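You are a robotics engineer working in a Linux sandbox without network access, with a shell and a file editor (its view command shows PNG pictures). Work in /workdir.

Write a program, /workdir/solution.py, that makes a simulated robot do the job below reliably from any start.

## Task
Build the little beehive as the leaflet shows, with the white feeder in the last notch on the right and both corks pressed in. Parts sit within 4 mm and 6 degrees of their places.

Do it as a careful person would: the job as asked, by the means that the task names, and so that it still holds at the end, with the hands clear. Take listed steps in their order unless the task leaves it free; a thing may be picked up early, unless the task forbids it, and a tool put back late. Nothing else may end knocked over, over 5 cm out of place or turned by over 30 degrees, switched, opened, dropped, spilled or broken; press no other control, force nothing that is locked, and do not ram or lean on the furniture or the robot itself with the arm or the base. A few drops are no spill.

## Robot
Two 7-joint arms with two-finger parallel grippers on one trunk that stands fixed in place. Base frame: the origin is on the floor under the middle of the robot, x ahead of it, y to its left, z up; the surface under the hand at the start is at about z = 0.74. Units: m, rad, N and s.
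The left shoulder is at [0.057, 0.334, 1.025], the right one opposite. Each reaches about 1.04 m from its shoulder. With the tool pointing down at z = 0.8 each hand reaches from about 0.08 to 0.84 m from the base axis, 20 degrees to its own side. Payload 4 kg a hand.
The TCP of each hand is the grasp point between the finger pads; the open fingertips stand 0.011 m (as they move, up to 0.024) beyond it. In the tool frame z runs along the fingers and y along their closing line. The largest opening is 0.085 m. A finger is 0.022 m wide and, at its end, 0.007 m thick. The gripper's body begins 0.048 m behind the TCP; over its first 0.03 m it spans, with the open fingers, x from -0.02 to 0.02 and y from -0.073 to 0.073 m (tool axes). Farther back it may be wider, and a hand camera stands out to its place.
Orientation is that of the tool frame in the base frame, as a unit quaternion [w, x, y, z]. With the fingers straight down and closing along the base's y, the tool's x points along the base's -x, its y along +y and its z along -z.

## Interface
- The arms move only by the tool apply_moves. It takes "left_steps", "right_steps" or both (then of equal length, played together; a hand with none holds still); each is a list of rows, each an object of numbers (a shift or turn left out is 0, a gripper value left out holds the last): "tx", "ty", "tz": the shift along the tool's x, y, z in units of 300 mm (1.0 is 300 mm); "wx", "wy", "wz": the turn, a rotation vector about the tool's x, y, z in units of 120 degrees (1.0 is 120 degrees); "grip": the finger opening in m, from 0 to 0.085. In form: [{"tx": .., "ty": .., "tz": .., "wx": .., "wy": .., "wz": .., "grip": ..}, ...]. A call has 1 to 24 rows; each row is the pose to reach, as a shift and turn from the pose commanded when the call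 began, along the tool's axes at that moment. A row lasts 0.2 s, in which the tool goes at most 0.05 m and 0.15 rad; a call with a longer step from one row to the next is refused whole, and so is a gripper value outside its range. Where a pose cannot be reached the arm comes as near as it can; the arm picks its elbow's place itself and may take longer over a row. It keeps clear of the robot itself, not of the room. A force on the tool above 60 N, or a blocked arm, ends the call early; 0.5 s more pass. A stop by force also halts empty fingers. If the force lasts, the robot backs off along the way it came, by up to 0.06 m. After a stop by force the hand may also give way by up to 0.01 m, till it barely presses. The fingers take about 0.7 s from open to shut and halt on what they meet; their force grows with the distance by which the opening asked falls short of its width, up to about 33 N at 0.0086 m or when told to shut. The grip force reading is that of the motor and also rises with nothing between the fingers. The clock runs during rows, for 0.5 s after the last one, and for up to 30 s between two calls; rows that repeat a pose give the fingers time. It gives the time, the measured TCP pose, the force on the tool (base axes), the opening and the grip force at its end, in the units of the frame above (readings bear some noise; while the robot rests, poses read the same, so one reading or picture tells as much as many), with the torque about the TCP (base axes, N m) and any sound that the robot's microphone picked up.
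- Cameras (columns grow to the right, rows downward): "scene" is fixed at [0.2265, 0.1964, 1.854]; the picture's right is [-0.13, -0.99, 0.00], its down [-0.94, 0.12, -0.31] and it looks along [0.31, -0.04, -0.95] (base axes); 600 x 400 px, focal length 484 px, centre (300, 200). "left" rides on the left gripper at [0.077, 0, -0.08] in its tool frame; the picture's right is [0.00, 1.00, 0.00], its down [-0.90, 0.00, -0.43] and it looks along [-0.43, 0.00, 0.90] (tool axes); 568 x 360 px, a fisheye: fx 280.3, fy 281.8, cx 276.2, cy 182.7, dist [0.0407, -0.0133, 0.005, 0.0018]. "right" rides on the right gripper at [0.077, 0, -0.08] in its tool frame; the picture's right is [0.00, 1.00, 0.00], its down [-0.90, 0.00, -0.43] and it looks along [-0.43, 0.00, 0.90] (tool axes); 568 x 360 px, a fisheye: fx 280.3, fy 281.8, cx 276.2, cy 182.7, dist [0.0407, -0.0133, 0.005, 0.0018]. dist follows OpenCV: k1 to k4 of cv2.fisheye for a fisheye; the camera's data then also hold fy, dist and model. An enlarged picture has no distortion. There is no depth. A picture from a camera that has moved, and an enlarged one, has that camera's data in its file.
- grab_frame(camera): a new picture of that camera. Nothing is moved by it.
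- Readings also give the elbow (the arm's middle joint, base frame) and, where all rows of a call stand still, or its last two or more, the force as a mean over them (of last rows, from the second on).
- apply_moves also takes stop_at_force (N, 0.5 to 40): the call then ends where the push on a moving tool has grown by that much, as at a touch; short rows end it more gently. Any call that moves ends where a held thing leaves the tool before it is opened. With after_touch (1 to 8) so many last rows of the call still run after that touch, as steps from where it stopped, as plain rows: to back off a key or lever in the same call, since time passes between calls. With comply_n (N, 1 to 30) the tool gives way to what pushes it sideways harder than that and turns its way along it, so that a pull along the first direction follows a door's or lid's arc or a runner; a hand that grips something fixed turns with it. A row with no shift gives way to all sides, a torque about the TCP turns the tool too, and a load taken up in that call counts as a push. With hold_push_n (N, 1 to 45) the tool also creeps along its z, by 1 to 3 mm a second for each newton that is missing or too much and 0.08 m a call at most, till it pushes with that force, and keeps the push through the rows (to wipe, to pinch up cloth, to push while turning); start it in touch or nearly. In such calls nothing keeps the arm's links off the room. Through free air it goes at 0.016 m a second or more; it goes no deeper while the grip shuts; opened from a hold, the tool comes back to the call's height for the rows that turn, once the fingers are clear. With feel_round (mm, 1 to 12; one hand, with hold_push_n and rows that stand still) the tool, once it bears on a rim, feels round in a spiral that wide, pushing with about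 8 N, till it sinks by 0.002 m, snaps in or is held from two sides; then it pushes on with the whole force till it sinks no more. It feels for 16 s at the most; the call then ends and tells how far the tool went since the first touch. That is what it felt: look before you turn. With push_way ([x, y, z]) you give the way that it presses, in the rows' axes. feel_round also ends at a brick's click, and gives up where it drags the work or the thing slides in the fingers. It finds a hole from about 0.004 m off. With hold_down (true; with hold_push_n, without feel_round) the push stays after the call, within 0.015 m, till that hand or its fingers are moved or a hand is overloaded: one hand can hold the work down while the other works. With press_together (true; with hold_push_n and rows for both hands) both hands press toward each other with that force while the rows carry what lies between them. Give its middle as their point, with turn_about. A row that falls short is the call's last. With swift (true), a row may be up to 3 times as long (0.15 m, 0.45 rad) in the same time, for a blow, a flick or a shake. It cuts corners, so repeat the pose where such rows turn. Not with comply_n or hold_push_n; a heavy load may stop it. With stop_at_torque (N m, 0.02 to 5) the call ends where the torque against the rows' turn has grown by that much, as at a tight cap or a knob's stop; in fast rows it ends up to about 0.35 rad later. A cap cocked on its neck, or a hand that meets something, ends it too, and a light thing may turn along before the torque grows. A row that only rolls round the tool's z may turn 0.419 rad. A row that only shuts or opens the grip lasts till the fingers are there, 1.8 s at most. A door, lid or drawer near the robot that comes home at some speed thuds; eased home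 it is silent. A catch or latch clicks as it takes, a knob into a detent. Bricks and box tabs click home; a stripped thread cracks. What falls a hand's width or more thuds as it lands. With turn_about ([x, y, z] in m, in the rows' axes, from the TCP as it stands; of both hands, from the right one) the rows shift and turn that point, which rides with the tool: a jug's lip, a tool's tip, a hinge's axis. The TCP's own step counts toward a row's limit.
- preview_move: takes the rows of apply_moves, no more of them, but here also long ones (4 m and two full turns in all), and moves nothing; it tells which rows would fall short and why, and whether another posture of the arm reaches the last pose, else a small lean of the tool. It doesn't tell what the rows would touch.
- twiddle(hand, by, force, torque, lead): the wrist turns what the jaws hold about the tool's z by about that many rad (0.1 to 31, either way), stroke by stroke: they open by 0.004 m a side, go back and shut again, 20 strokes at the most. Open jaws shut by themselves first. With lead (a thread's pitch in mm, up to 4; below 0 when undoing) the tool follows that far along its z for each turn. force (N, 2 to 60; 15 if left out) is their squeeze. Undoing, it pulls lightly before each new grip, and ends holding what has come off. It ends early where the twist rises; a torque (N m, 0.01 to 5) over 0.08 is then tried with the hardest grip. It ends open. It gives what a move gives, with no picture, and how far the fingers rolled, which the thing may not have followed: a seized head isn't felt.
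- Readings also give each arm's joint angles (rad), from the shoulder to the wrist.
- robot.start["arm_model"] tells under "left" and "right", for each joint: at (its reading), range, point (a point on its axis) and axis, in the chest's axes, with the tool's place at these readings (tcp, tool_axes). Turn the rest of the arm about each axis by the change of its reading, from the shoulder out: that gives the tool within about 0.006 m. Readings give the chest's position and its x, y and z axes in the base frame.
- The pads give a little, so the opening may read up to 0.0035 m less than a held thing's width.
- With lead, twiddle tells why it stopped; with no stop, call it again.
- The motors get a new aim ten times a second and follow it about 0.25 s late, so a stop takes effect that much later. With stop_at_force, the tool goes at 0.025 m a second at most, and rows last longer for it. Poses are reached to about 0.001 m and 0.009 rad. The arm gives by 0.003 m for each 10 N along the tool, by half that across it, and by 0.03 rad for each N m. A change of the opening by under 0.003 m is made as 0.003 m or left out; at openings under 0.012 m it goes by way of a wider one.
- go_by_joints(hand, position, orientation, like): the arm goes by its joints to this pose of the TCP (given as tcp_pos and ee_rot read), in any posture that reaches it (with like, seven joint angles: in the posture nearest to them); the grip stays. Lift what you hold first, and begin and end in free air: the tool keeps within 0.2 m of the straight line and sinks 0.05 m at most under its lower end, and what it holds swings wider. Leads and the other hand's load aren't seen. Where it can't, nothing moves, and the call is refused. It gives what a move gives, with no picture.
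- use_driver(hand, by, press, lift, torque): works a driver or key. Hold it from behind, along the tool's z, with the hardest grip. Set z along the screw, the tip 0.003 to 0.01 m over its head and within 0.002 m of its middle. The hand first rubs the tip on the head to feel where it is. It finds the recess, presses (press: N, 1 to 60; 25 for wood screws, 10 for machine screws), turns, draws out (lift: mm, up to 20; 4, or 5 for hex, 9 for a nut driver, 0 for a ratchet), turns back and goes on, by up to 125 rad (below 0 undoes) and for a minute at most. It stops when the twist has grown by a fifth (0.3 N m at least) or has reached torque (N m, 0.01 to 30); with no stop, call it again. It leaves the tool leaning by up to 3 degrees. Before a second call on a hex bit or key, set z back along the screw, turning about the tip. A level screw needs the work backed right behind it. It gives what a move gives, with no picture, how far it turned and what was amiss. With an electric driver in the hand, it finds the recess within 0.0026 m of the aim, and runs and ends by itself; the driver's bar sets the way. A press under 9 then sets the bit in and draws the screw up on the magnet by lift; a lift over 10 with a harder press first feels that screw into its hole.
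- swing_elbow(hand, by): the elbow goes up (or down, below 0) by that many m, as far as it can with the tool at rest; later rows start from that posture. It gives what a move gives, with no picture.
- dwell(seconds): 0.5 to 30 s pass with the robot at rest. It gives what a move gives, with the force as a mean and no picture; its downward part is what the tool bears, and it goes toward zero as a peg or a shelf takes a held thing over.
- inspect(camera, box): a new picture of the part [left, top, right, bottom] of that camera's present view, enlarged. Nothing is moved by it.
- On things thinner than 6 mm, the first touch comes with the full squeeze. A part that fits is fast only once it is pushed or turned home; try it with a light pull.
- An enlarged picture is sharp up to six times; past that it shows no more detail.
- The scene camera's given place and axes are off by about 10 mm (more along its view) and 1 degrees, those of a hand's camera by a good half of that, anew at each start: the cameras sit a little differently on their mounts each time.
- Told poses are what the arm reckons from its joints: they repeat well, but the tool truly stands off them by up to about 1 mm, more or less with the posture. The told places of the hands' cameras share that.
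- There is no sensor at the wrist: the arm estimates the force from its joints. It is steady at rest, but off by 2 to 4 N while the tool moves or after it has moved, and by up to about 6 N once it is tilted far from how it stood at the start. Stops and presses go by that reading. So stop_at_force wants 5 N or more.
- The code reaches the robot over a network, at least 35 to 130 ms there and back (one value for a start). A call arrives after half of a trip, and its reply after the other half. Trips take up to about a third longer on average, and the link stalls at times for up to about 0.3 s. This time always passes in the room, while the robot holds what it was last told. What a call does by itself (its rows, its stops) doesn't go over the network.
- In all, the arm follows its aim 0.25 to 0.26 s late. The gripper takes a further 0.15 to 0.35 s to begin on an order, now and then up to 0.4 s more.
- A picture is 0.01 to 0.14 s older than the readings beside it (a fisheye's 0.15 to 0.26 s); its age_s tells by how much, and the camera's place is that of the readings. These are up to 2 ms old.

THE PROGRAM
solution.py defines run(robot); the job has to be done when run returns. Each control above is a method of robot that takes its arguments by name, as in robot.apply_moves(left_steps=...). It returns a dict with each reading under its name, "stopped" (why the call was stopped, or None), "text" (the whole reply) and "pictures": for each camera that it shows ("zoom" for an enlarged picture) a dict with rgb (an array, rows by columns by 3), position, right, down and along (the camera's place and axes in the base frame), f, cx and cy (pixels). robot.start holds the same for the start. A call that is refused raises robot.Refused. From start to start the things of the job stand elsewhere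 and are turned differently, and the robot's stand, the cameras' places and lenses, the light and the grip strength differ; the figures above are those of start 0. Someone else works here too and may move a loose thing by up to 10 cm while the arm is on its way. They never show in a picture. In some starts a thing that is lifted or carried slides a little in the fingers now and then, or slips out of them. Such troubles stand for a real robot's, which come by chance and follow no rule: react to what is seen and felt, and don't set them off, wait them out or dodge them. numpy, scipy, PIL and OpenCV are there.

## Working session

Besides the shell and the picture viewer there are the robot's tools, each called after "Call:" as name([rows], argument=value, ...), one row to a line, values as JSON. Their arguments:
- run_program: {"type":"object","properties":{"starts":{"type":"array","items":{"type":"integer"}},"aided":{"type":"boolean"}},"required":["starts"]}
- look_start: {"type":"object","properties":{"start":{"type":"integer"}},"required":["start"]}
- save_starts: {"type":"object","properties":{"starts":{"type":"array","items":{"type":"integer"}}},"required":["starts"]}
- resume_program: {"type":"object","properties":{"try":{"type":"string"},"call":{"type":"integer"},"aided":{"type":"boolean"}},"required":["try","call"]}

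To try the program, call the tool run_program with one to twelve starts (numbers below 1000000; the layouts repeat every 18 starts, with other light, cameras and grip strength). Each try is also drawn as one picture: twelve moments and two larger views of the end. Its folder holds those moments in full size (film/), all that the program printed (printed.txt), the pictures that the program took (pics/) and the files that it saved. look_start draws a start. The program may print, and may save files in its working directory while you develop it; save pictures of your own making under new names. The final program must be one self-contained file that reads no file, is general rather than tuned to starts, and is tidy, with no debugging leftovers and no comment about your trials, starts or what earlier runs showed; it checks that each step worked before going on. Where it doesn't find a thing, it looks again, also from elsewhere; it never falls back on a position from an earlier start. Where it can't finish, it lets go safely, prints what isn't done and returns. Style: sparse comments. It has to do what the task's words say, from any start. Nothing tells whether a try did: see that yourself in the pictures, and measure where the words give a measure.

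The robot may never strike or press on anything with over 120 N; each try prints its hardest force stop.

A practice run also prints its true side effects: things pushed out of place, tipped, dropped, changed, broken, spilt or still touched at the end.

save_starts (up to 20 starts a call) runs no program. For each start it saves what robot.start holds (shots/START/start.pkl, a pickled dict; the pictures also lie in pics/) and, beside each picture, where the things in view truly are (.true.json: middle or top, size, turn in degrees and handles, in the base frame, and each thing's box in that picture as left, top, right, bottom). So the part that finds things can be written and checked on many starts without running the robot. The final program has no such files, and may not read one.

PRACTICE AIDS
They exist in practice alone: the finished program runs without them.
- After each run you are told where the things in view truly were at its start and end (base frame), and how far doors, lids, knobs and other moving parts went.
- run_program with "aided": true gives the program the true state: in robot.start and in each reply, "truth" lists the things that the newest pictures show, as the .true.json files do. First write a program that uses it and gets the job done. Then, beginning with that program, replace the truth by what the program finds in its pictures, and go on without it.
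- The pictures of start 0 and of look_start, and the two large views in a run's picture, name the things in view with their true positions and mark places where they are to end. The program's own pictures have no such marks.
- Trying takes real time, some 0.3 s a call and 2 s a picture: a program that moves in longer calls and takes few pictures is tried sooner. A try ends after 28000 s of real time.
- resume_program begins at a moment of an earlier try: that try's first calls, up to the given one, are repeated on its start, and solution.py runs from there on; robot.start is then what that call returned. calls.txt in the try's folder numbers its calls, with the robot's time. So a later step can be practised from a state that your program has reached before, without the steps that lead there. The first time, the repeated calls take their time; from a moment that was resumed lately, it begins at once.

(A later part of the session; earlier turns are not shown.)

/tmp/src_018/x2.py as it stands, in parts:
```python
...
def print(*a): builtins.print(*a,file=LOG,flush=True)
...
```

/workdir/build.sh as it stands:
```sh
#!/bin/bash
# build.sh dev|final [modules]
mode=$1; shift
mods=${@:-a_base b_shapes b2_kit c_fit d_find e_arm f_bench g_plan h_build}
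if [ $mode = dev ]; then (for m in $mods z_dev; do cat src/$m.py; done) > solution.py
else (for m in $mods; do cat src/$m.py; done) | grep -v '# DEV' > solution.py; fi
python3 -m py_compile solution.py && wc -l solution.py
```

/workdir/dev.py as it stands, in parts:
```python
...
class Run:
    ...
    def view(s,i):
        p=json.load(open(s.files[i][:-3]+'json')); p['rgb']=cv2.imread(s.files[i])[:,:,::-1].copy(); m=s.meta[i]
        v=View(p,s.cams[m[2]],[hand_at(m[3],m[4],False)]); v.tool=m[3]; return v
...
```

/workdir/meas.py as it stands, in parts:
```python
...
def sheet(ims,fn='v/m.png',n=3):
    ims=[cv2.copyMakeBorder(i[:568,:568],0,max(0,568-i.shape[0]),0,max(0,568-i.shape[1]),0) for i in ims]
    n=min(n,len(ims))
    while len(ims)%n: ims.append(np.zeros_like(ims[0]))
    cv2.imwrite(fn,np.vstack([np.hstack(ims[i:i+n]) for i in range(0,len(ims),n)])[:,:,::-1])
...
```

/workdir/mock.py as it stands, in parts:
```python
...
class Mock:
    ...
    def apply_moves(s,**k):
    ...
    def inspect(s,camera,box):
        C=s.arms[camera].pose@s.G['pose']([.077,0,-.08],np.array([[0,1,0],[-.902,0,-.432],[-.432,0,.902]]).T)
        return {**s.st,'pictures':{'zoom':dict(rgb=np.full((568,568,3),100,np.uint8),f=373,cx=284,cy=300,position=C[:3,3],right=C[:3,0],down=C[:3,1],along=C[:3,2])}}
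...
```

View /workdir/v/m.png

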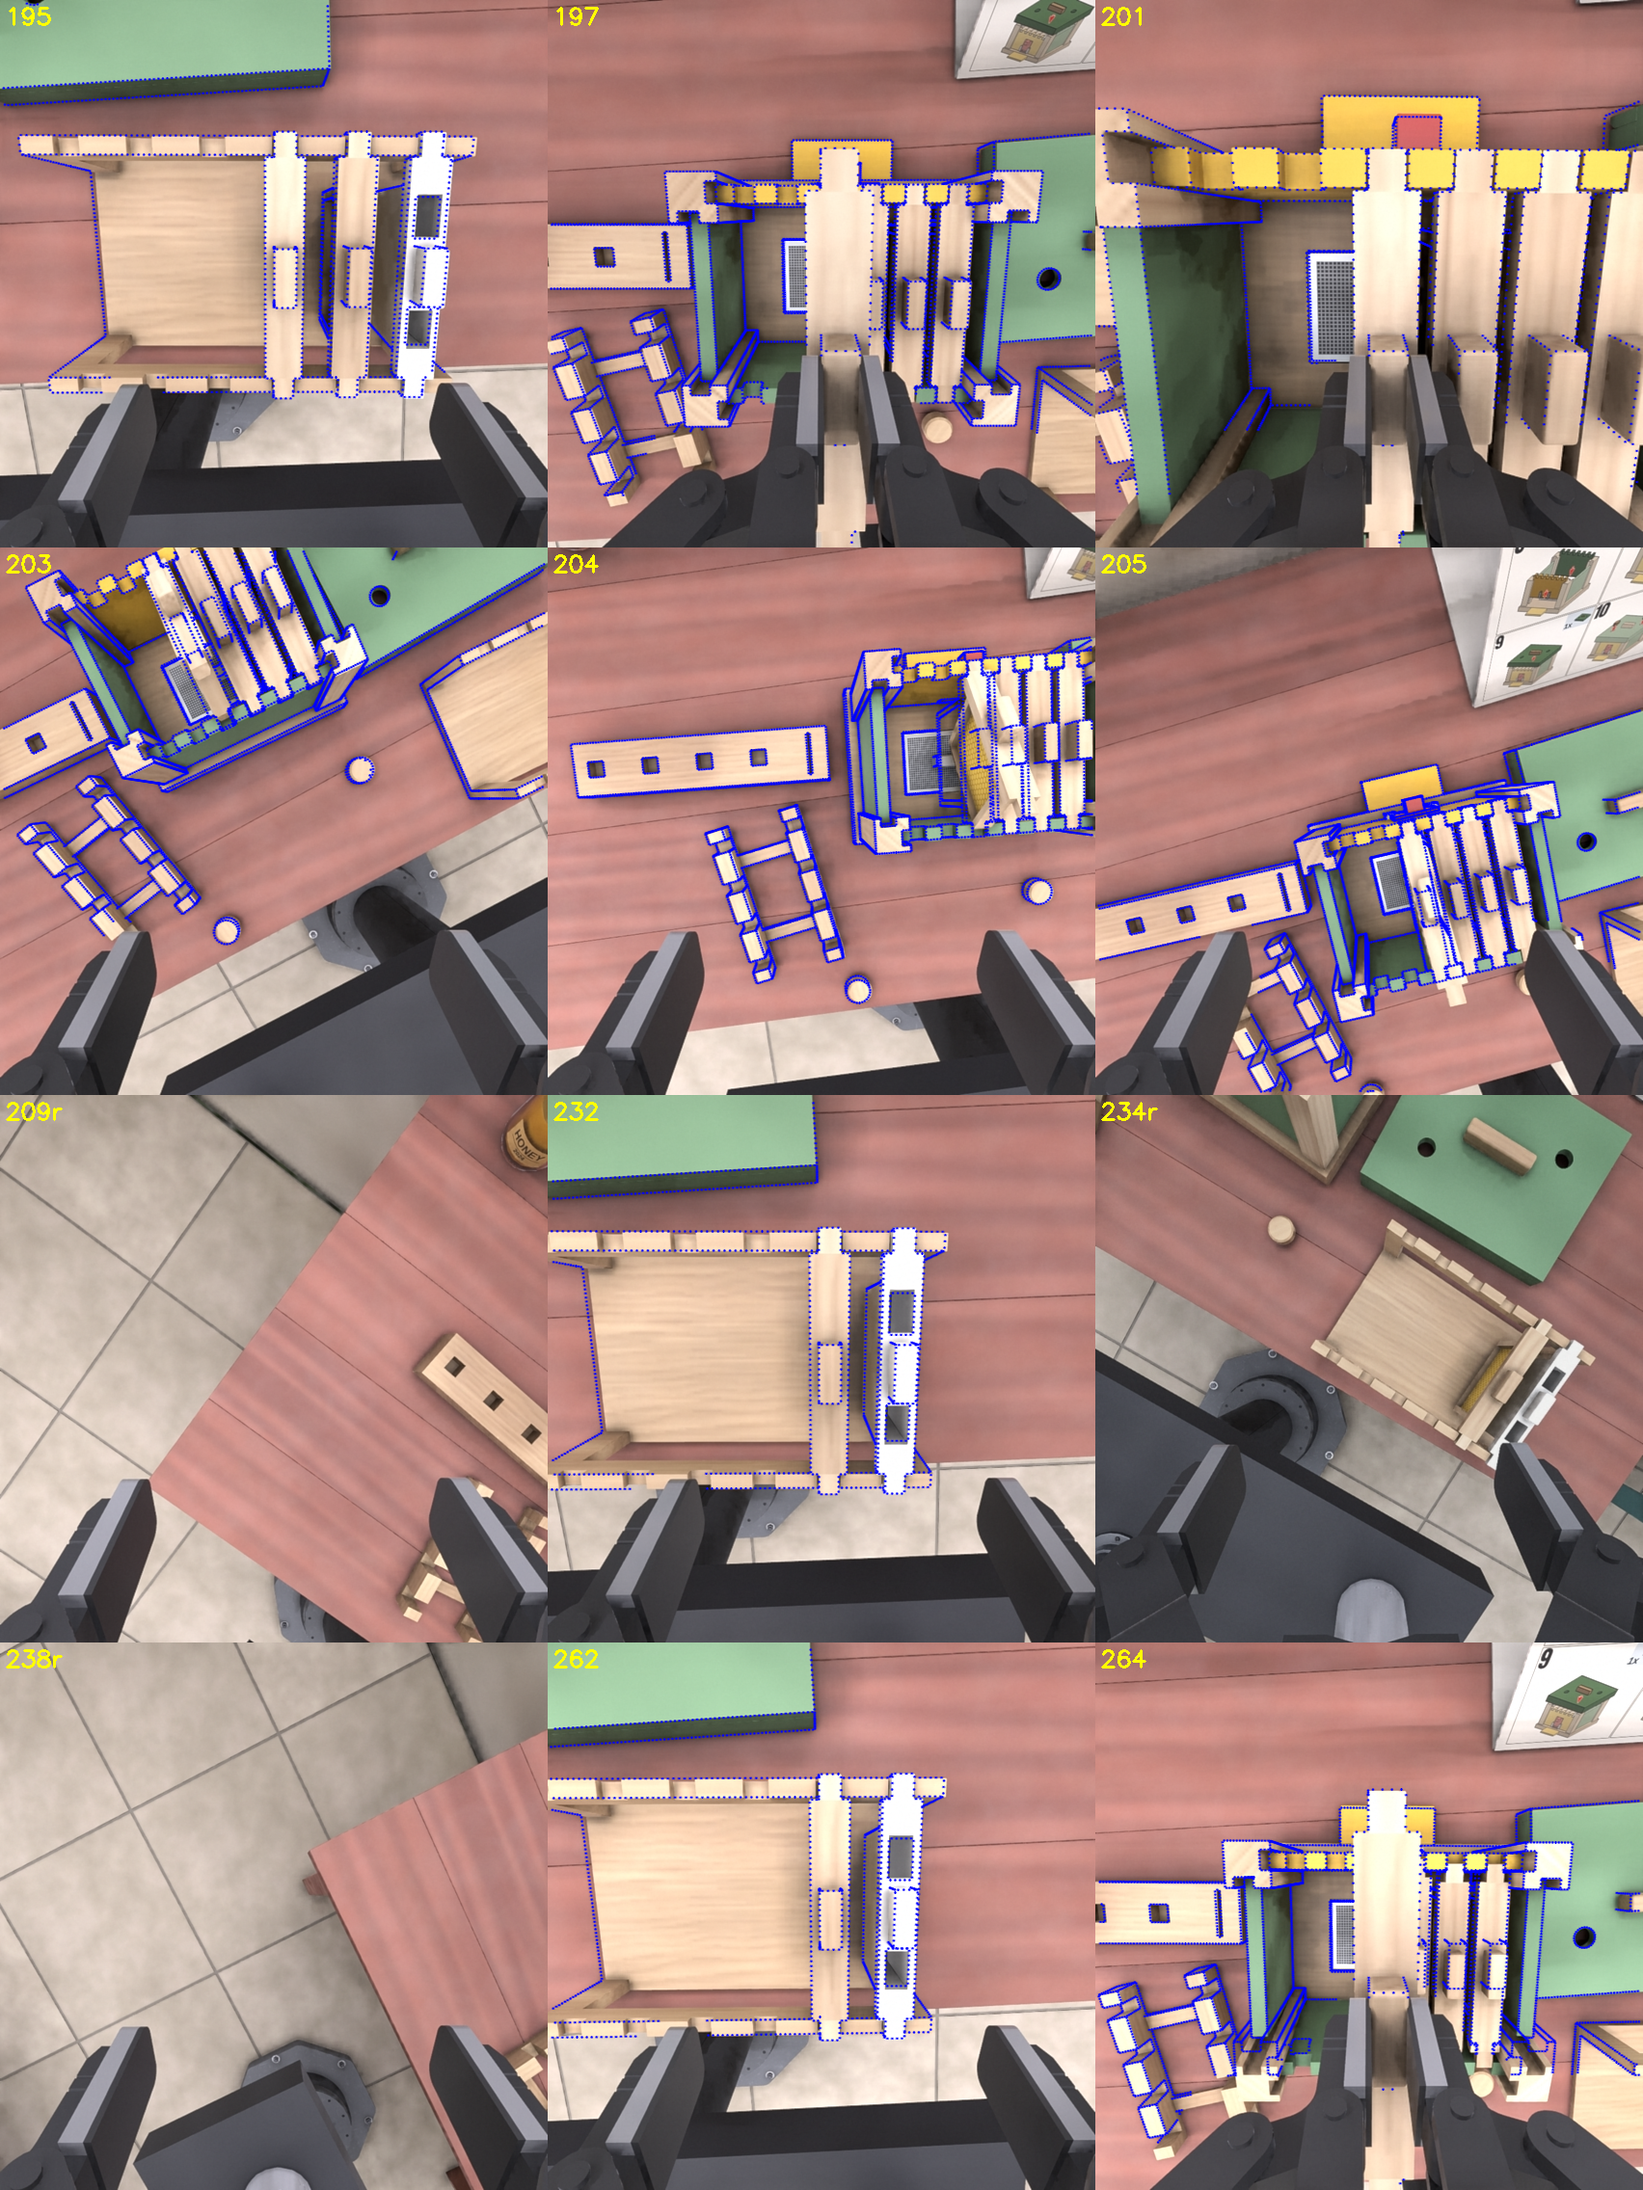

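```bash
cd /workdir && awk '/pic 200/,/pic 203/' runs/018_start16/log.txt | cut -c1-170; grep -h -B5 '^SITS f[re][ae]' runs/018*/log.txt | grep -E 'grip 0.0[0-7]' | awk '{print $5}' | sort | uniq -c; cat > t37.py <<'E'
exec(open('dev.py').read())
r=Run('018_start16')
for p in (200,201,202,203,232,262,264,265):
    print(p,[(t['name'][-5:],(np.array(t['centre'])*1000).round(),t['tilt']) for t in r.meta[p][5] if t['name'] in('comb frame','hive back') and t['centre'][0]>0.47])
ims=[r.view(i).rgb for i in (201,202)]
for i,c in((203,(200,120)),(204,(440,220)),(205,(360,370)),(206,None)):
    im=r.view(i).rgb
    ims.append(im if c is None else cv2.resize(im[c[1]-120:c[1]+120,c[0]-120:c[0]+120],(568,568),interpolation=cv2.INTER_CUBIC))
sheet(ims)
E
timeout 100 python3 t37.py
```

```text
   #640 pic 200
   host 0.75 [0.3 0.  0.1] [-0.1  0.   0. ]
   held 0.83 [ 0.3 -0.2  0.3] [-0.  -0.1 -0. ] off [-0.2 -0.4 12.8] [ 0.1 -0.3 -0.2]
   #641 1102s/1515 l move stop_at_f=7.0 [601.1 121.3 895.6] F [-1.   0.7  6.5] o 0.012
   down 0.27979126415089706
   #642 pic 201
   host 0.77 [ 0.1 -0.   0.1] [0.1 0.1 0. ]
   held 0.81 [-0.2  0.2  0.3] [ 0.   0.1 -0. ] off [ 0.2 -0.5  0.5] [-0.4  0.   0.2]
   #643 1104s/1522 l grip 0.016 [600.6 121.6 891.9] F [-1.   0.7  0.6] o 0.0213
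   #644 1106s/1524 l move stop_at_f=10 [593.2 121.7 921. ] F [-0.5 -0.6 -0.4] o 0.0213
   #645 1107s/1525 l move [577.8 123.4 979.5] F [0.2 0.6 0.3] o 0.0213
   #646 1109s/1527 l grip 0.085 [578.1 123.5 979.7] F [0.9 2.  0.8] o 0.0851
   #647 pic 202
SITS frame 0.7 0.4 1108.7 [-0.6  0.4  0.2] [ 0.1 -0.  -0.6]
TROUBLE the frame is not seen in its place
   #648 1111s/1530 l grip 0.028 [578.  123.5 979.6] F [1.  2.1 0.9] o 0.028
   #649 1112s/1531 l grip 0.085 [578.  123.5 979.6] F [0.9 2.  0.8] o 0.0851
   #650 1114s/1533 l jgo [ 405.1  142.7 1098.8] F [ 1.5 -0.5 -0.4] o 0.0851 q [ 0.49 -0.06 -0.    1.8  -0.    1.04  0.01]
   #651 pic 203
     33 0.016
      7 0.022
200 [(' back', array([532., 112., 816.]), 0), ('frame', array([599.,  38., 834.]), 0), ('frame', array([601.,  66., 834.]), 0), ('frame', array([602.,  94., 834.]), 0), ('frame', array([604., 122., 847.]), 1)]
201 [(' back', array([532., 112., 816.]), 0), ('frame', array([599.,  37., 834.]), 0), ('frame', array([601.,  66., 834.]), 0), ('frame', array([603.,  94., 834.]), 0), ('frame', array([604., 121., 834.]), 0)]
202 [(' back', array([531., 112., 816.]), 0), ('frame', array([599.,  37., 835.]), 0), ('frame', array([601.,  66., 835.]), 0), ('frame', array([602.,  93., 835.]), 0), ('frame', array([599., 122., 879.]), 32)]
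203 [(' back', array([531., 112., 816.]), 0), ('frame', array([599.,  37., 835.]), 0), ('frame', array([601.,  66., 835.]), 0), ('frame', array([602.,  93., 835.]), 0), ('frame', array([599., 122., 879.]), 32)]
232 [(' back', array([531., 112., 816.]), 0), ('frame', array([599.,  37., 835.]), 0), ('frame', array([601.,  66., 835.]), 0), ('frame', array([602.,  93., 835.]), 0), ('frame', array([599., 122., 879.]), 32)]
262 [(' back', array([531., 112., 816.]), 0), ('frame', array([599.,  37., 835.]), 0), ('frame', array([601.,  66., 835.]), 0), ('frame', array([602.,  93., 835.]), 0), ('frame', array([599., 122., 879.]), 32)]
264 [(' back', array([522., 112., 816.]), 11), ('frame', array([588.,  38., 836.]), 1), ('frame', array([589.,  67., 836.]), 1), ('frame', array([594.,  93., 837.]), 1), ('frame', array([582., 122., 864.]), 45), ('frame', array([612., 121., 973.]), 0)]
265 [(' back', array([524., 112., 816.]), 9), ('frame', array([590.,  38., 835.]), 0), ('frame', array([592.,  67., 835.]), 0), ('frame', array([597.,  93., 835.]), 0), ('frame', array([591., 122., 831.]), 60), ('frame', array([614., 120., 955.]), 30)]
```

View /workdir/v/m.png

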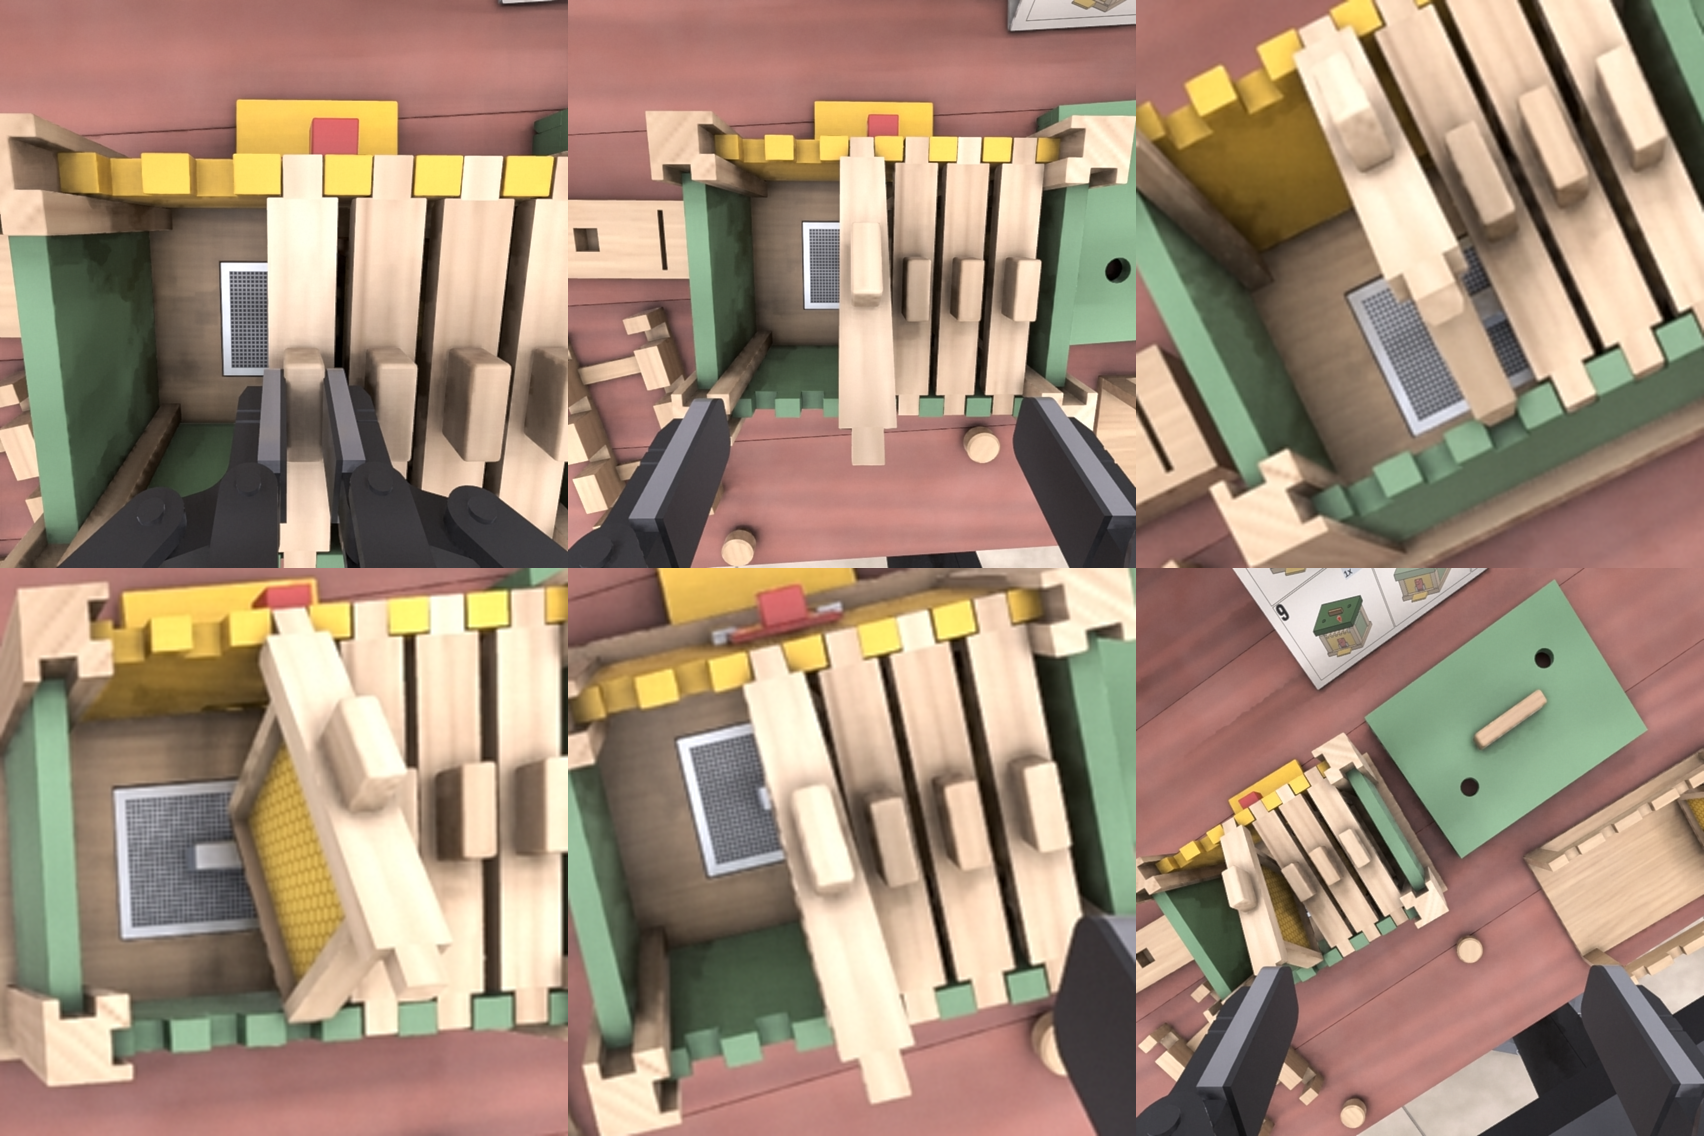

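```bash
cd /workdir && grep -h -B5 '^SITS f[re][ae]' runs/01[5-8]*/log.txt | grep -E 'grip 0.0[0-7]' | awk '{print $5, $NF}' | sort | uniq -c; echo; grep -h -E ' grip 0.0[0-2]' runs/01[5-8]*/log.txt | grep -v 'grip 0.000' | awk '{printf "%s %.3f\n", $5, $NF}' | sort | uniq -c; sed -n '641,647p' runs/018_start16/calls.txt | cut -c1-400
```

```text
      2 0.016 -2.793]
      1 0.016 -2.967]
      2 0.016 -3.84]
     12 0.016 0.0156
      5 0.016 0.0159
     15 0.016 0.016
     19 0.016 0.0161
      1 0.016 0.0163
      1 0.016 0.0213
      1 0.022 -2.967]
      1 0.022 0.0216
      1 0.022 0.0217
      1 0.022 0.0218
      5 0.022 0.022
      3 0.022 0.0221

      1 0.013 -3.316
      1 0.013 -3.491
      1 0.013 0.013
      2 0.016 -2.793
      1 0.016 -2.967
      2 0.016 -3.840
     52 0.016 0.016
      1 0.016 0.021
      1 0.022 -2.967
     11 0.022 0.022
      1 0.027 -1.396
      1 0.027 -3.142
      1 0.027 -4.887
      1 0.027 -6.109
     13 0.027 0.027
      1 0.028 -1.571
      1 0.028 -2.094
      1 0.028 -2.269
      1 0.028 -2.618
      1 0.028 -2.793
      1 0.028 -3.316
      3 0.028 0.027
     57 0.028 0.028
      2 0.028 0.029
641 1101.8 s apply_moves
642 1102.2 s inspect
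643 1104.2 s apply_moves
644 1106.2 s apply_moves
645 1107.2 s apply_moves
646 1108.7 s apply_moves
647 1109.0 s inspect
```

```bash
cd /workdir && grep -h -E ' grip 0.016.*\]$' runs/018*/log.txt | head -2 | cut -c1-250; cat > solution.py <<'E'
import numpy as np
def run(robot):
    def show(r):
        print(r.get("stopped"), r["left_opening"], r["left_grip_force"], r["left_contact_force"], [(np.round(np.array(t['centre'])*1000).tolist(), t['tilt']) for t in r.get("truth", []) if t['name']=='comb frame' and t['centre'][0]>0.5 and t['centre'][1]>0.08])
    def pic():
        r = robot.inspect(camera="left", box=[101, 95, 451, 345]); show(r)
    show(robot.start)
    r = robot.apply_moves(left_steps=[{"grip": 0.0158}]); print(r["text"][:900]); pic()
    for k in range(3):
        r = robot.apply_moves(left_steps=[{"tz": -0.005*(i+1)/0.3} for i in range(4)], stop_at_force=10); pic()
E
```

```text
(no output)
```

Call:
resume_program(try="018_start16", call=642, aided=true)

```text
start 16: the program crashed; ended at 1104 s after 2 calls; force stops 0; side effects: mh frame4 is still touched; picture: runs/019_start16/film.png
truly, at the start (base frame, m): hive floor middle [0.621, 0.107, 0.753], turned 87.0 degrees; floor screen middle [0.408, 0.117, 0.748], turned 47.0 degrees; corner post middle [0.544, 0.578, 0.807], turned 151.0 degrees; corner post middle [0.61, 0.605, 0.807], turned -68.0 degrees; corner post middle [0.719, 0.359, 0.807], turned -133.0 degrees; corner post middle [0.468, 0.485, 0.807], turned -101.0 degrees; hive front middle [0.395, 0.317, 0.796], turned -80.0 degrees; hive back middle [0.546, 0.343, 0.796], turned -80.0 degrees; hive side middle [0.447, 0.326, 0.796], turned -80.0 degrees; hive side middle [0.497, 0.335, 0.796], turned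 -80.0 degrees; entrance gate middle [0.704, 0.5, 0.743], turned -4.0 degrees; comb frame middle [0.409, -0.122, 0.804], turned -92.0 degrees; comb frame middle [0.408, -0.162, 0.804], turned -92.0 degrees; comb frame middle [0.406, -0.202, 0.804], turned -92.0 degrees; comb frame middle [0.404, -0.242, 0.804], turned -92.0 degrees; comb frame middle [0.402, -0.282, 0.804], turned -92.0 degrees
truly, at the end (base frame, m): hive floor middle [0.621, 0.107, 0.753], turned 87.0 degrees; floor screen middle [0.602, 0.108, 0.768], turned 87.0 degrees; corner post middle [0.665, 0.007, 0.819], turned 86.0 degrees; corner post middle [0.529, 0.015, 0.819], turned -3.0 degrees; corner post middle [0.677, 0.201, 0.819], turned 177.0 degrees; corner post middle [0.541, 0.209, 0.819], turned -93.0 degrees; hive front middle [0.677, 0.103, 0.816], turned 87.0 degrees; hive back middle [0.532, 0.112, 0.816], turned -93.0 degrees; hive side middle [0.608, 0.208, 0.816], turned -3.0 degrees; hive side middle [0.597, 0.008, 0.816], turned 176.0 degrees; entrance gate middle [0.69, 0.102, 0.8], turned 87.0 degrees; comb frame middle [0.599, 0.037, 0.834], turned -94.0 degrees; comb frame middle [0.601, 0.066, 0.834], turned -94.0 degrees; comb frame middle [0.602, 0.093, 0.834], turned -93.0 degrees; comb frame middle [0.604, 0.121, 0.834], turned -93.0 degrees; comb frame middle [0.402, -0.282, 0.804], turned -92.0 degrees
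None 0.012 25.5 [-1.7, 1.5, 6.3] [([603.0, 94.0, 834.0], 0), ([604.0, 121.0, 834.0], 0)]
clock: 1103.4
left_tcp_pos: [0.6005, 0.1211, 0.8922]
left_ee_rot: [0.006, 0.991, -0.026, 0.128]
left_contact_force: [-0.4, 0.3, 0.0]
left_mean force: [-0.68, 1.28, 2.7]
left_ft_torque: [-0.01, -0.13, -0.07]
left_opening: 0.0143
left_grip_force: 0.5
left_joint angles: [0.412, 0.62, -0.002, 1.545, 0.129, 0.738, -0.445]
left_elbow: [0.286, 0.2369, 1.3669]
right_tcp_pos: [0.1597, -0.6262, 1.0957]
right_ee_rot: [0.0, 0.842, -0.54, 0.001]
right_contact_force: [-1.2, 0.5, -0.3]
right_mean force: [-1.19, 0.51, -0.27]
right_ft_torque: [-0.03, -0.18, -0.17]
right_opening: 0.0851
right_grip_force: 0.0
right_joint angles: [-1.112, -0.003, 0.14, 1.703, 0.0, 1.44, 0.11]
right_elbow: [0.0551, -0.332, 1.4462]
left joints allow a turn about the tool's z of: [4.189, -3.491]
chest position: [0.0001, -0.0001, 1.0247]
chest axes: [[1.0, 0.0, 0.0], [0.0, 1.0, 0.0], [0.0, 0.0, 1.0]]
Traceback (most recent call last):
  File "solution.py", line 8, in run
    r = robot.apply_moves(left_steps=[{"grip": 0.0158}]); print(r["text"][:900]); pic()
                                                                                  ~~~^^
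  File "solution.py", line 6, in pic
    r = robot.inspect(camera="left", box=[101, 95, 451, 345]); show(r)
                                                               ~~~~^^^
  File "solution.py", line 4, in show
    print(r.get("stopped"), r["left_opening"], r["left_grip_force"], r["left_contact_force"], [(np.round(np.array(t['centre'])*1000).tolist(), t['tilt']) for t in r.get("truth", []) if t['name']=='comb frame' and t['centre'][0]>0.5 and t['centre'][1]>0.08])
                            ~^^^^^^^^^^^^^^^^
KeyError: 'left_opening'
```

```bash
cd /workdir && cat > solution.py <<'E'
import numpy as np
def run(robot):
    def show(r):
        print(r.get("stopped"), r.get("left_opening"), r.get("left_grip_force"), r.get("left_contact_force"), r.get("left_tcp_pos"), [(np.round(np.array(t['centre'])*1000).tolist(), t['tilt']) for t in r.get("truth", []) if t['name']=='comb frame' and t['centre'][0]>0.5 and t['centre'][1]>0.08])
    def pic():
        r = robot.inspect(camera="left", box=[176, 150, 376, 330])
    r = robot.apply_moves(left_steps=[{"grip": 0.0158}]); show(r); pic()
    show(robot.dwell(seconds=1))
    for k in range(4):
        r = robot.apply_moves(left_steps=[{"tz": -0.005*(i+1)/0.3} for i in range(3)], stop_at_force=10); show(r); pic()
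E
```

```text
(no output)
```

Call:
resume_program(try="018_start16", call=642, aided=true)

```text
start 16: the program ran to its end; ended at 1110 s after 11 calls; force stops 0; side effects: none; picture: runs/020_start16/film.png
truly, at the start (base frame, m): hive floor middle [0.621, 0.107, 0.753], turned 87.0 degrees; floor screen middle [0.408, 0.117, 0.748], turned 47.0 degrees; corner post middle [0.544, 0.578, 0.807], turned 151.0 degrees; corner post middle [0.61, 0.605, 0.807], turned -68.0 degrees; corner post middle [0.719, 0.359, 0.807], turned -133.0 degrees; corner post middle [0.468, 0.485, 0.807], turned -101.0 degrees; hive front middle [0.395, 0.317, 0.796], turned -80.0 degrees; hive back middle [0.546, 0.343, 0.796], turned -80.0 degrees; hive side middle [0.447, 0.326, 0.796], turned -80.0 degrees; hive side middle [0.497, 0.335, 0.796], turned -80.0 degrees; entrance gate middle [0.704, 0.5, 0.743], turned -4.0 degrees; comb frame middle [0.409, -0.122, 0.804], turned -92.0 degrees; comb frame middle [0.408, -0.162, 0.804], turned -92.0 degrees; comb frame middle [0.406, -0.202, 0.804], turned -92.0 degrees; comb frame middle [0.404, -0.242, 0.804], turned -92.0 degrees; comb frame middle [0.402, -0.282, 0.804], turned -92.0 degrees
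truly, at the end (base frame, m): hive floor middle [0.621, 0.107, 0.753], turned 87.0 degrees; floor screen middle [0.602, 0.108, 0.768], turned 87.0 degrees; corner post middle [0.665, 0.007, 0.819], turned 87.0 degrees; corner post middle [0.529, 0.015, 0.819], turned -3.0 degrees; corner post middle [0.677, 0.201, 0.819], turned 177.0 degrees; corner post middle [0.541, 0.209, 0.819], turned -93.0 degrees; hive front middle [0.677, 0.103, 0.816], turned 87.0 degrees; hive back middle [0.532, 0.112, 0.816], turned -93.0 degrees; hive side middle [0.608, 0.208, 0.816], turned -3.0 degrees; hive side middle [0.597, 0.008, 0.816], turned 176.0 degrees; entrance gate middle [0.69, 0.102, 0.8], turned 87.0 degrees; comb frame middle [0.599, 0.037, 0.834], turned -94.0 degrees; comb frame middle [0.601, 0.066, 0.834], turned -94.0 degrees; comb frame middle [0.602, 0.093, 0.834], turned -93.0 degrees; comb frame middle [0.604, 0.121, 0.834], turned -93.0 degrees; comb frame middle [0.402, -0.282, 0.804], turned -92.0 degrees
None 0.0143 0.9 [-0.7, 0.6, 1.2] [0.6006, 0.1211, 0.8923] [([602.0, 93.0, 835.0], 1), ([604.0, 121.0, 834.0], 0)]
None 0.0143 0.2 [-0.6, -0.3, 0.3] [0.6007, 0.1213, 0.8923] [([602.0, 93.0, 834.0], 0), ([604.0, 121.0, 834.0], 0)]
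None 0.0143 0.0 [0.1, -0.1, -1.0] [0.5965, 0.1219, 0.9063] [([602.0, 93.0, 834.0], 0), ([604.0, 121.0, 834.0], 0)]
None 0.0143 0.2 [-1.7, 0.8, 1.5] [0.5926, 0.1225, 0.9205] [([602.0, 93.0, 834.0], 0), ([604.0, 121.0, 834.0], 0)]
None 0.0143 0.1 [-1.0, 0.8, 1.6] [0.5894, 0.1224, 0.9356] [([602.0, 93.0, 834.0], 0), ([604.0, 121.0, 834.0], 0)]
None 0.0143 0.1 [-0.4, 0.4, -0.4] [0.5853, 0.1229, 0.9502] [([602.0, 93.0, 834.0], 0), ([604.0, 121.0, 834.0], 0)]
```

```bash
cd /workdir && sed -i 's/"grip": 0.0158/"grip": 0.0213/' solution.py
```

```text
(no output)
```

Call:
resume_program(try="018_start16", call=642, aided=true)

```text
start 16: the program ran to its end; ended at 1110 s after 11 calls; force stops 0; side effects: none; picture: runs/021_start16/film.png
truly, at the start (base frame, m): hive floor middle [0.621, 0.107, 0.753], turned 87.0 degrees; floor screen middle [0.408, 0.117, 0.748], turned 47.0 degrees; corner post middle [0.544, 0.578, 0.807], turned 151.0 degrees; corner post middle [0.61, 0.605, 0.807], turned -68.0 degrees; corner post middle [0.719, 0.359, 0.807], turned -133.0 degrees; corner post middle [0.468, 0.485, 0.807], turned -101.0 degrees; hive front middle [0.395, 0.317, 0.796], turned -80.0 degrees; hive back middle [0.546, 0.343, 0.796], turned -80.0 degrees; hive side middle [0.447, 0.326, 0.796], turned -80.0 degrees; hive side middle [0.497, 0.335, 0.796], turned -80.0 degrees; entrance gate middle [0.704, 0.5, 0.743], turned -4.0 degrees; comb frame middle [0.409, -0.122, 0.804], turned -92.0 degrees; comb frame middle [0.408, -0.162, 0.804], turned -92.0 degrees; comb frame middle [0.406, -0.202, 0.804], turned -92.0 degrees; comb frame middle [0.404, -0.242, 0.804], turned -92.0 degrees; comb frame middle [0.402, -0.282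, 0.804], turned -92.0 degrees
truly, at the end (base frame, m): hive floor middle [0.621, 0.107, 0.753], turned 87.0 degrees; floor screen middle [0.602, 0.108, 0.768], turned 87.0 degrees; corner post middle [0.665, 0.007, 0.819], turned 86.0 degrees; corner post middle [0.529, 0.015, 0.819], turned -4.0 degrees; corner post middle [0.677, 0.201, 0.819], turned 177.0 degrees; corner post middle [0.541, 0.209, 0.819], turned -93.0 degrees; hive front middle [0.677, 0.103, 0.816], turned 87.0 degrees; hive back middle [0.532, 0.112, 0.816], turned -94.0 degrees; hive side middle [0.608, 0.208, 0.816], turned -3.0 degrees; hive side middle [0.597, 0.008, 0.816], turned 176.0 degrees; entrance gate middle [0.69, 0.102, 0.8], turned 87.0 degrees; comb frame middle [0.599, 0.037, 0.834], turned -93.0 degrees; comb frame middle [0.601, 0.066, 0.834], turned -93.0 degrees; comb frame middle [0.602, 0.093, 0.834], turned -93.0 degrees; comb frame middle [0.604, 0.122, 0.834], turned -93.0 degrees; comb frame middle [0.402, -0.282, 0.804], turned -92.0 degrees
None 0.0207 0.0 [0.3, 1.0, -0.7] [0.6008, 0.1217, 0.8923] [([603.0, 96.0, 835.0], 6), ([604.0, 122.0, 835.0], 1)]
None 0.0207 0.0 [0.3, 0.9, -0.9] [0.6007, 0.1217, 0.8923] [([603.0, 96.0, 835.0], 6), ([604.0, 122.0, 834.0], 0)]
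None 0.0213 0.0 [-0.2, -0.1, -1.0] [0.5965, 0.122, 0.9074] [([602.0, 93.0, 834.0], 0), ([604.0, 122.0, 834.0], 0)]
None 0.0213 0.0 [-0.9, 0.5, 0.8] [0.5931, 0.1219, 0.9212] [([602.0, 93.0, 834.0], 0), ([604.0, 122.0, 834.0], 0)]
None 0.0213 0.0 [-0.1, 0.2, 1.7] [0.5887, 0.1223, 0.9358] [([602.0, 93.0, 834.0], 0), ([604.0, 122.0, 834.0], 0)]
None 0.0213 0.1 [-0.4, 0.5, -0.3] [0.5856, 0.1228, 0.9502] [([602.0, 93.0, 834.0], 0), ([604.0, 122.0, 834.0], 0)]
```

```bash
cd /workdir && timeout 60 python3 -c "
exec(open('dev.py').read())
ims=[]
for d in ('020','021'):
    F=sorted(glob.glob(f'runs/{d}_start16/pics/*_zoom.png'),key=lambda f:int(os.path.basename(f).split('_')[0]))[-5:-2]
    ims+=[cv2.resize(cv2.imread(f)[:,:,::-1].copy(),(568,568)) for f in F]
sheet(ims)"
```

```text
(no output)
```

View /workdir/v/m.png

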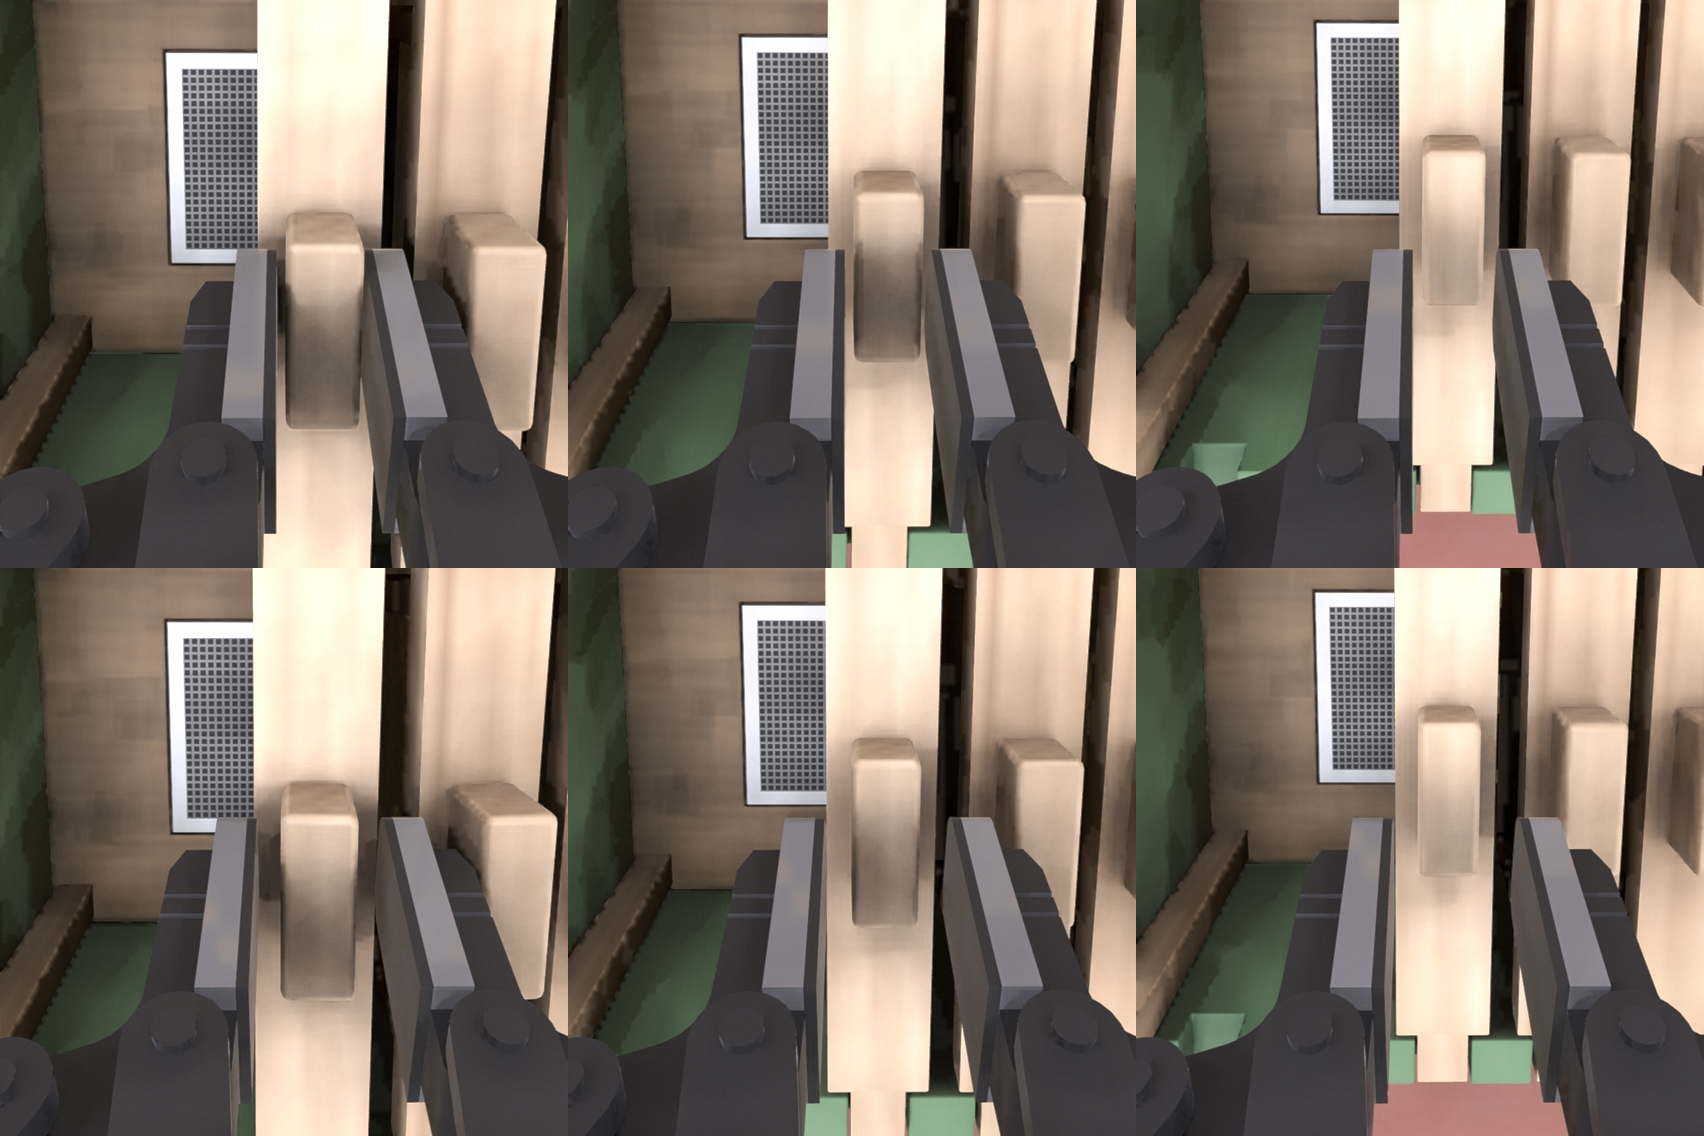

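```bash
cd /workdir && ./build.sh dev; grep -h '^SITS' runs/01[78]*/log.txt | awk '{a[$2]=a[$2]" "$4} END{for(k in a) print k, a[k]}' | while read k r; do echo $k $(echo $r | tr ' ' '\n' | sort -n | head -12 | tr '\n' ' '); done; echo; grep -h '^spot' runs/01[78]*/log.txt | awk '{a[$2]=a[$2]" "$3} END{for(k in a) print k, a[k]}' | while read k r; do echo $k $(echo $r | tr ' ' '\n' | sort -n | head -14 | tr '\n' ' '); done; cat t29.py; timeout 100 python3 t29.py 018_start5 018_start16 018_start12; cat t15.py; cat mock.py
```

```text
2023 solution.py
side 0.78 0.8 0.82 0.83 0.83 0.84 0.85 0.85 0.85 0.85 0.86 0.86
feeder 0.83 0.84 0.84 0.84 0.85 0.85 0.88
front 0.85 0.85 0.86 0.88 0.88 0.89 0.89 0.9 0.91 0.91 0.91
screen 0.89 0.9 0.91 0.91 0.91 0.92 0.92 0.92 0.92 0.92 0.93 0.93
gate 0.55 0.63 0.67 0.74 0.74 0.75 0.81 0.81
cork 0.35 0.7 0.72 0.74 0.76 0.76 0.76 0.76 0.78 0.78 0.81 0.81
back 0.83 0.84 0.86 0.86 0.86 0.87 0.88 0.89 0.89 0.9 0.9
frame 0.4 0.84 0.84 0.84 0.85 0.85 0.86 0.86 0.86 0.86 0.86 0.86
roof 0.89 0.89 0.89 0.9 0.91 0.91 0.92
post 0.63 0.63 0.7 0.72 0.74 0.75 0.77 0.77 0.77 0.78 0.78 0.79

side 0.77 0.88 0.88 0.89 0.9 0.9 0.9 0.9 0.9 0.9 0.91 0.91 0.91 0.91
feeder 0.81 0.82 0.83 0.84 0.85 0.85 0.85 0.86 0.86 0.86 0.86 0.86 0.86 0.87
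front 0.85 0.87 0.88 0.89 0.89 0.89 0.89 0.9 0.9 0.9 0.9 0.9 0.91 0.91
screen 0.78 0.8 0.85 0.86 0.86 0.87 0.88 0.89 0.9 0.9 0.9 0.9 0.91 0.91
gate 0.42 0.76 0.76 0.78 0.79 0.79 0.79 0.79 0.8 0.8 0.81 0.83 0.83 0.84
cork 0.36 0.4 0.5 0.51 0.52 0.55 0.55 0.63 0.69 0.73 0.73 0.74 0.74 0.74
back 0.87 0.89 0.9 0.9 0.9 0.91 0.92 0.92 0.92 0.92 0.92 0.92 0.92 0.92
frame 0.77 0.78 0.78 0.79 0.79 0.79 0.79 0.8 0.8 0.8 0.8 0.8 0.8 0.81
roof 0.85 0.87 0.87 0.87 0.88 0.88 0.9 0.9 0.9 0.91 0.91 0.91 0.92 0.92
post 0.0 0.7 0.71 0.75 0.76 0.77 0.77 0.77 0.79 0.8 0.81 0.81 0.82 0.82
exec(open('dev.py').read())
ims=[]
for run in sys.argv[1:]:
    r,b=bench_at(run); ims.append(topview([b.clutter,*b.things],.4,b.spots))
sheet(ims)
# whole job on the kinematic mock, with perfect vision
import os
os.environ['OMP_NUM_THREADS']=os.environ['OPENBLAS_NUM_THREADS']='1'
from mock import *
import time
for s in map(int,sys.argv[1:]):
    G=program(); t0=time.time(); out=[]
    def note(*a):
        if os.environ.get('V') and a[0]=='JOB': print(*a)
        if a[0] in('TROUBLE','RETRY','DRAG','REFUSED','CRASH'): out.append(' '.join(map(str,a)))
    G['note']=note; G['keep']=lambda *a:0
    def survey(b):
        K,cl,b.spots=pickle.load(open(f'/workdir/v/known{s}.pkl','rb'))
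        for a in b.arms: n=len(b.look_from(a,G['LOOKOUTS'][a.name])); assert n==len(G['LOOKOUTS'][a.name]),n
        b.things=[G['Body'](k,T) for k,T in K]; b.clutter=G['Body']('clutter',G['pose']([0,0,.74]),G['Shape'](cl,pitch=0)); b.hive=b.loose('floor')
    def settle(b,*a): b.quality=.9; return b
    def refit(be,*a,**k): be.body.quality=.9
    def sits(c): pass
    G['Bench'].survey=survey; G['settle']=settle; G['refit']=refit; G['absent']=lambda *a:False; G['Bench'].recount=lambda *a,**k:0; G['Carry'].check_seat=sits; G['Bench'].find_anew=lambda *a:0
    take=G['Carry'].take; grip=G['Arm'].grip; W=[0]
    def take2(c): W[0]=c.grasp.width; take(c); W[0]=0
    G['Carry'].take=take2; G['Arm'].grip=lambda a,o:grip(a,o or W[0])
    dc=G['drag_clear']
    def drag(b,p):
        dc(b,p); p.T=G['shifted'](p.T,np.array(out[-1].split('[')[1][:-1].split(),float))
    G['drag_clear']=drag
    m=Mock(s,G); G['run'](m); print(s,round(m.st['clock']),round(time.time()-t0),{o:out.count(o) for o in out},flush=True)
"""kinematics-only stand-in for the robot"""
import pickle,os,sys,numpy as np
class Mock:
    class Refused(Exception): pass
    def __init__(s,n,G):
        s.G=G; s.start=pickle.load(open(f'/workdir/shots/{n}/start.pkl','rb')); s.st=dict(s.start); s.arms={h:G['Arm'](None,s.st,h) for h in G['HANDS']}
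    def set(s,h,T,q):
        *xyz,w=s.G['Rotation'].from_matrix(T[:3,:3]).as_quat()
        s.st.update({h+'_tcp_pos':T[:3,3].tolist(),h+'_ee_rot':[w,*xyz],h+'_joint angles':list(q),'stopped':None})
    def go_by_joints(s,hand,position,orientation,like):
        a=s.arms[hand]; s.st['clock']+=1+np.abs(a.joints-like).max()/0.5; s.set(hand,a.forward(np.array(like))[0],like); return dict(s.st)
    def apply_moves(s,**k):
        G=s.G; h='left' if 'left_steps' in k else 'right'; a=s.arms[h]; T0=a.pose; q=a.joints; s.st['stopped']=None
        for r in k[h+'_steps']:
            s.st['clock']+=0.2
            if 'grip' in r: s.st[h+'_opening']=r['grip']
            T=T0@G['pose'](0.3*np.array([r.get(n,0) for n in('tx','ty','tz')]),G['rot'](np.pi/1.5*np.array([r.get(n,0) for n in('wx','wy','wz')])))
            for it in range(6):
                F,P,A=a.forward(q); e=np.r_[T[:3,3]-F[:3,3],0.3*G['rotvec'](T@G['inv'](F))]; J=np.vstack([np.cross(A,F[:3,3]-P).T,0.3*A.T])
                q=np.clip(q+J.T@np.linalg.solve(J@J.T+1e-5*np.eye(6),e),*a.limits.T)
            if np.linalg.norm(e)>0.003: print('SHORT',h,T[:3,3],q)
            s.set(h,T,q)
        s.st['clock']+=0.5
        return dict(s.st)
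    def inspect(s,camera,box):
        C=s.arms[camera].pose@s.G['pose']([.077,0,-.08],np.array([[0,1,0],[-.902,0,-.432],[-.432,0,.902]]).T)
        return {**s.st,'pictures':{'zoom':dict(rgb=np.full((568,568,3),100,np.uint8),f=373,cx=284,cy=300,position=C[:3,3],right=C[:3,0],down=C[:3,1],along=C[:3,2])}}
def program():
    os.makedirs('/tmp/m',exist_ok=True); os.chdir('/tmp/m'); G={}; exec(compile(open('/workdir/solution.py').read(),'/workdir/solution.py','exec'),G)
    import types,time; G['time']=types.SimpleNamespace(sleep=lambda t:0,time=time.time,process_time=time.process_time); return G
```

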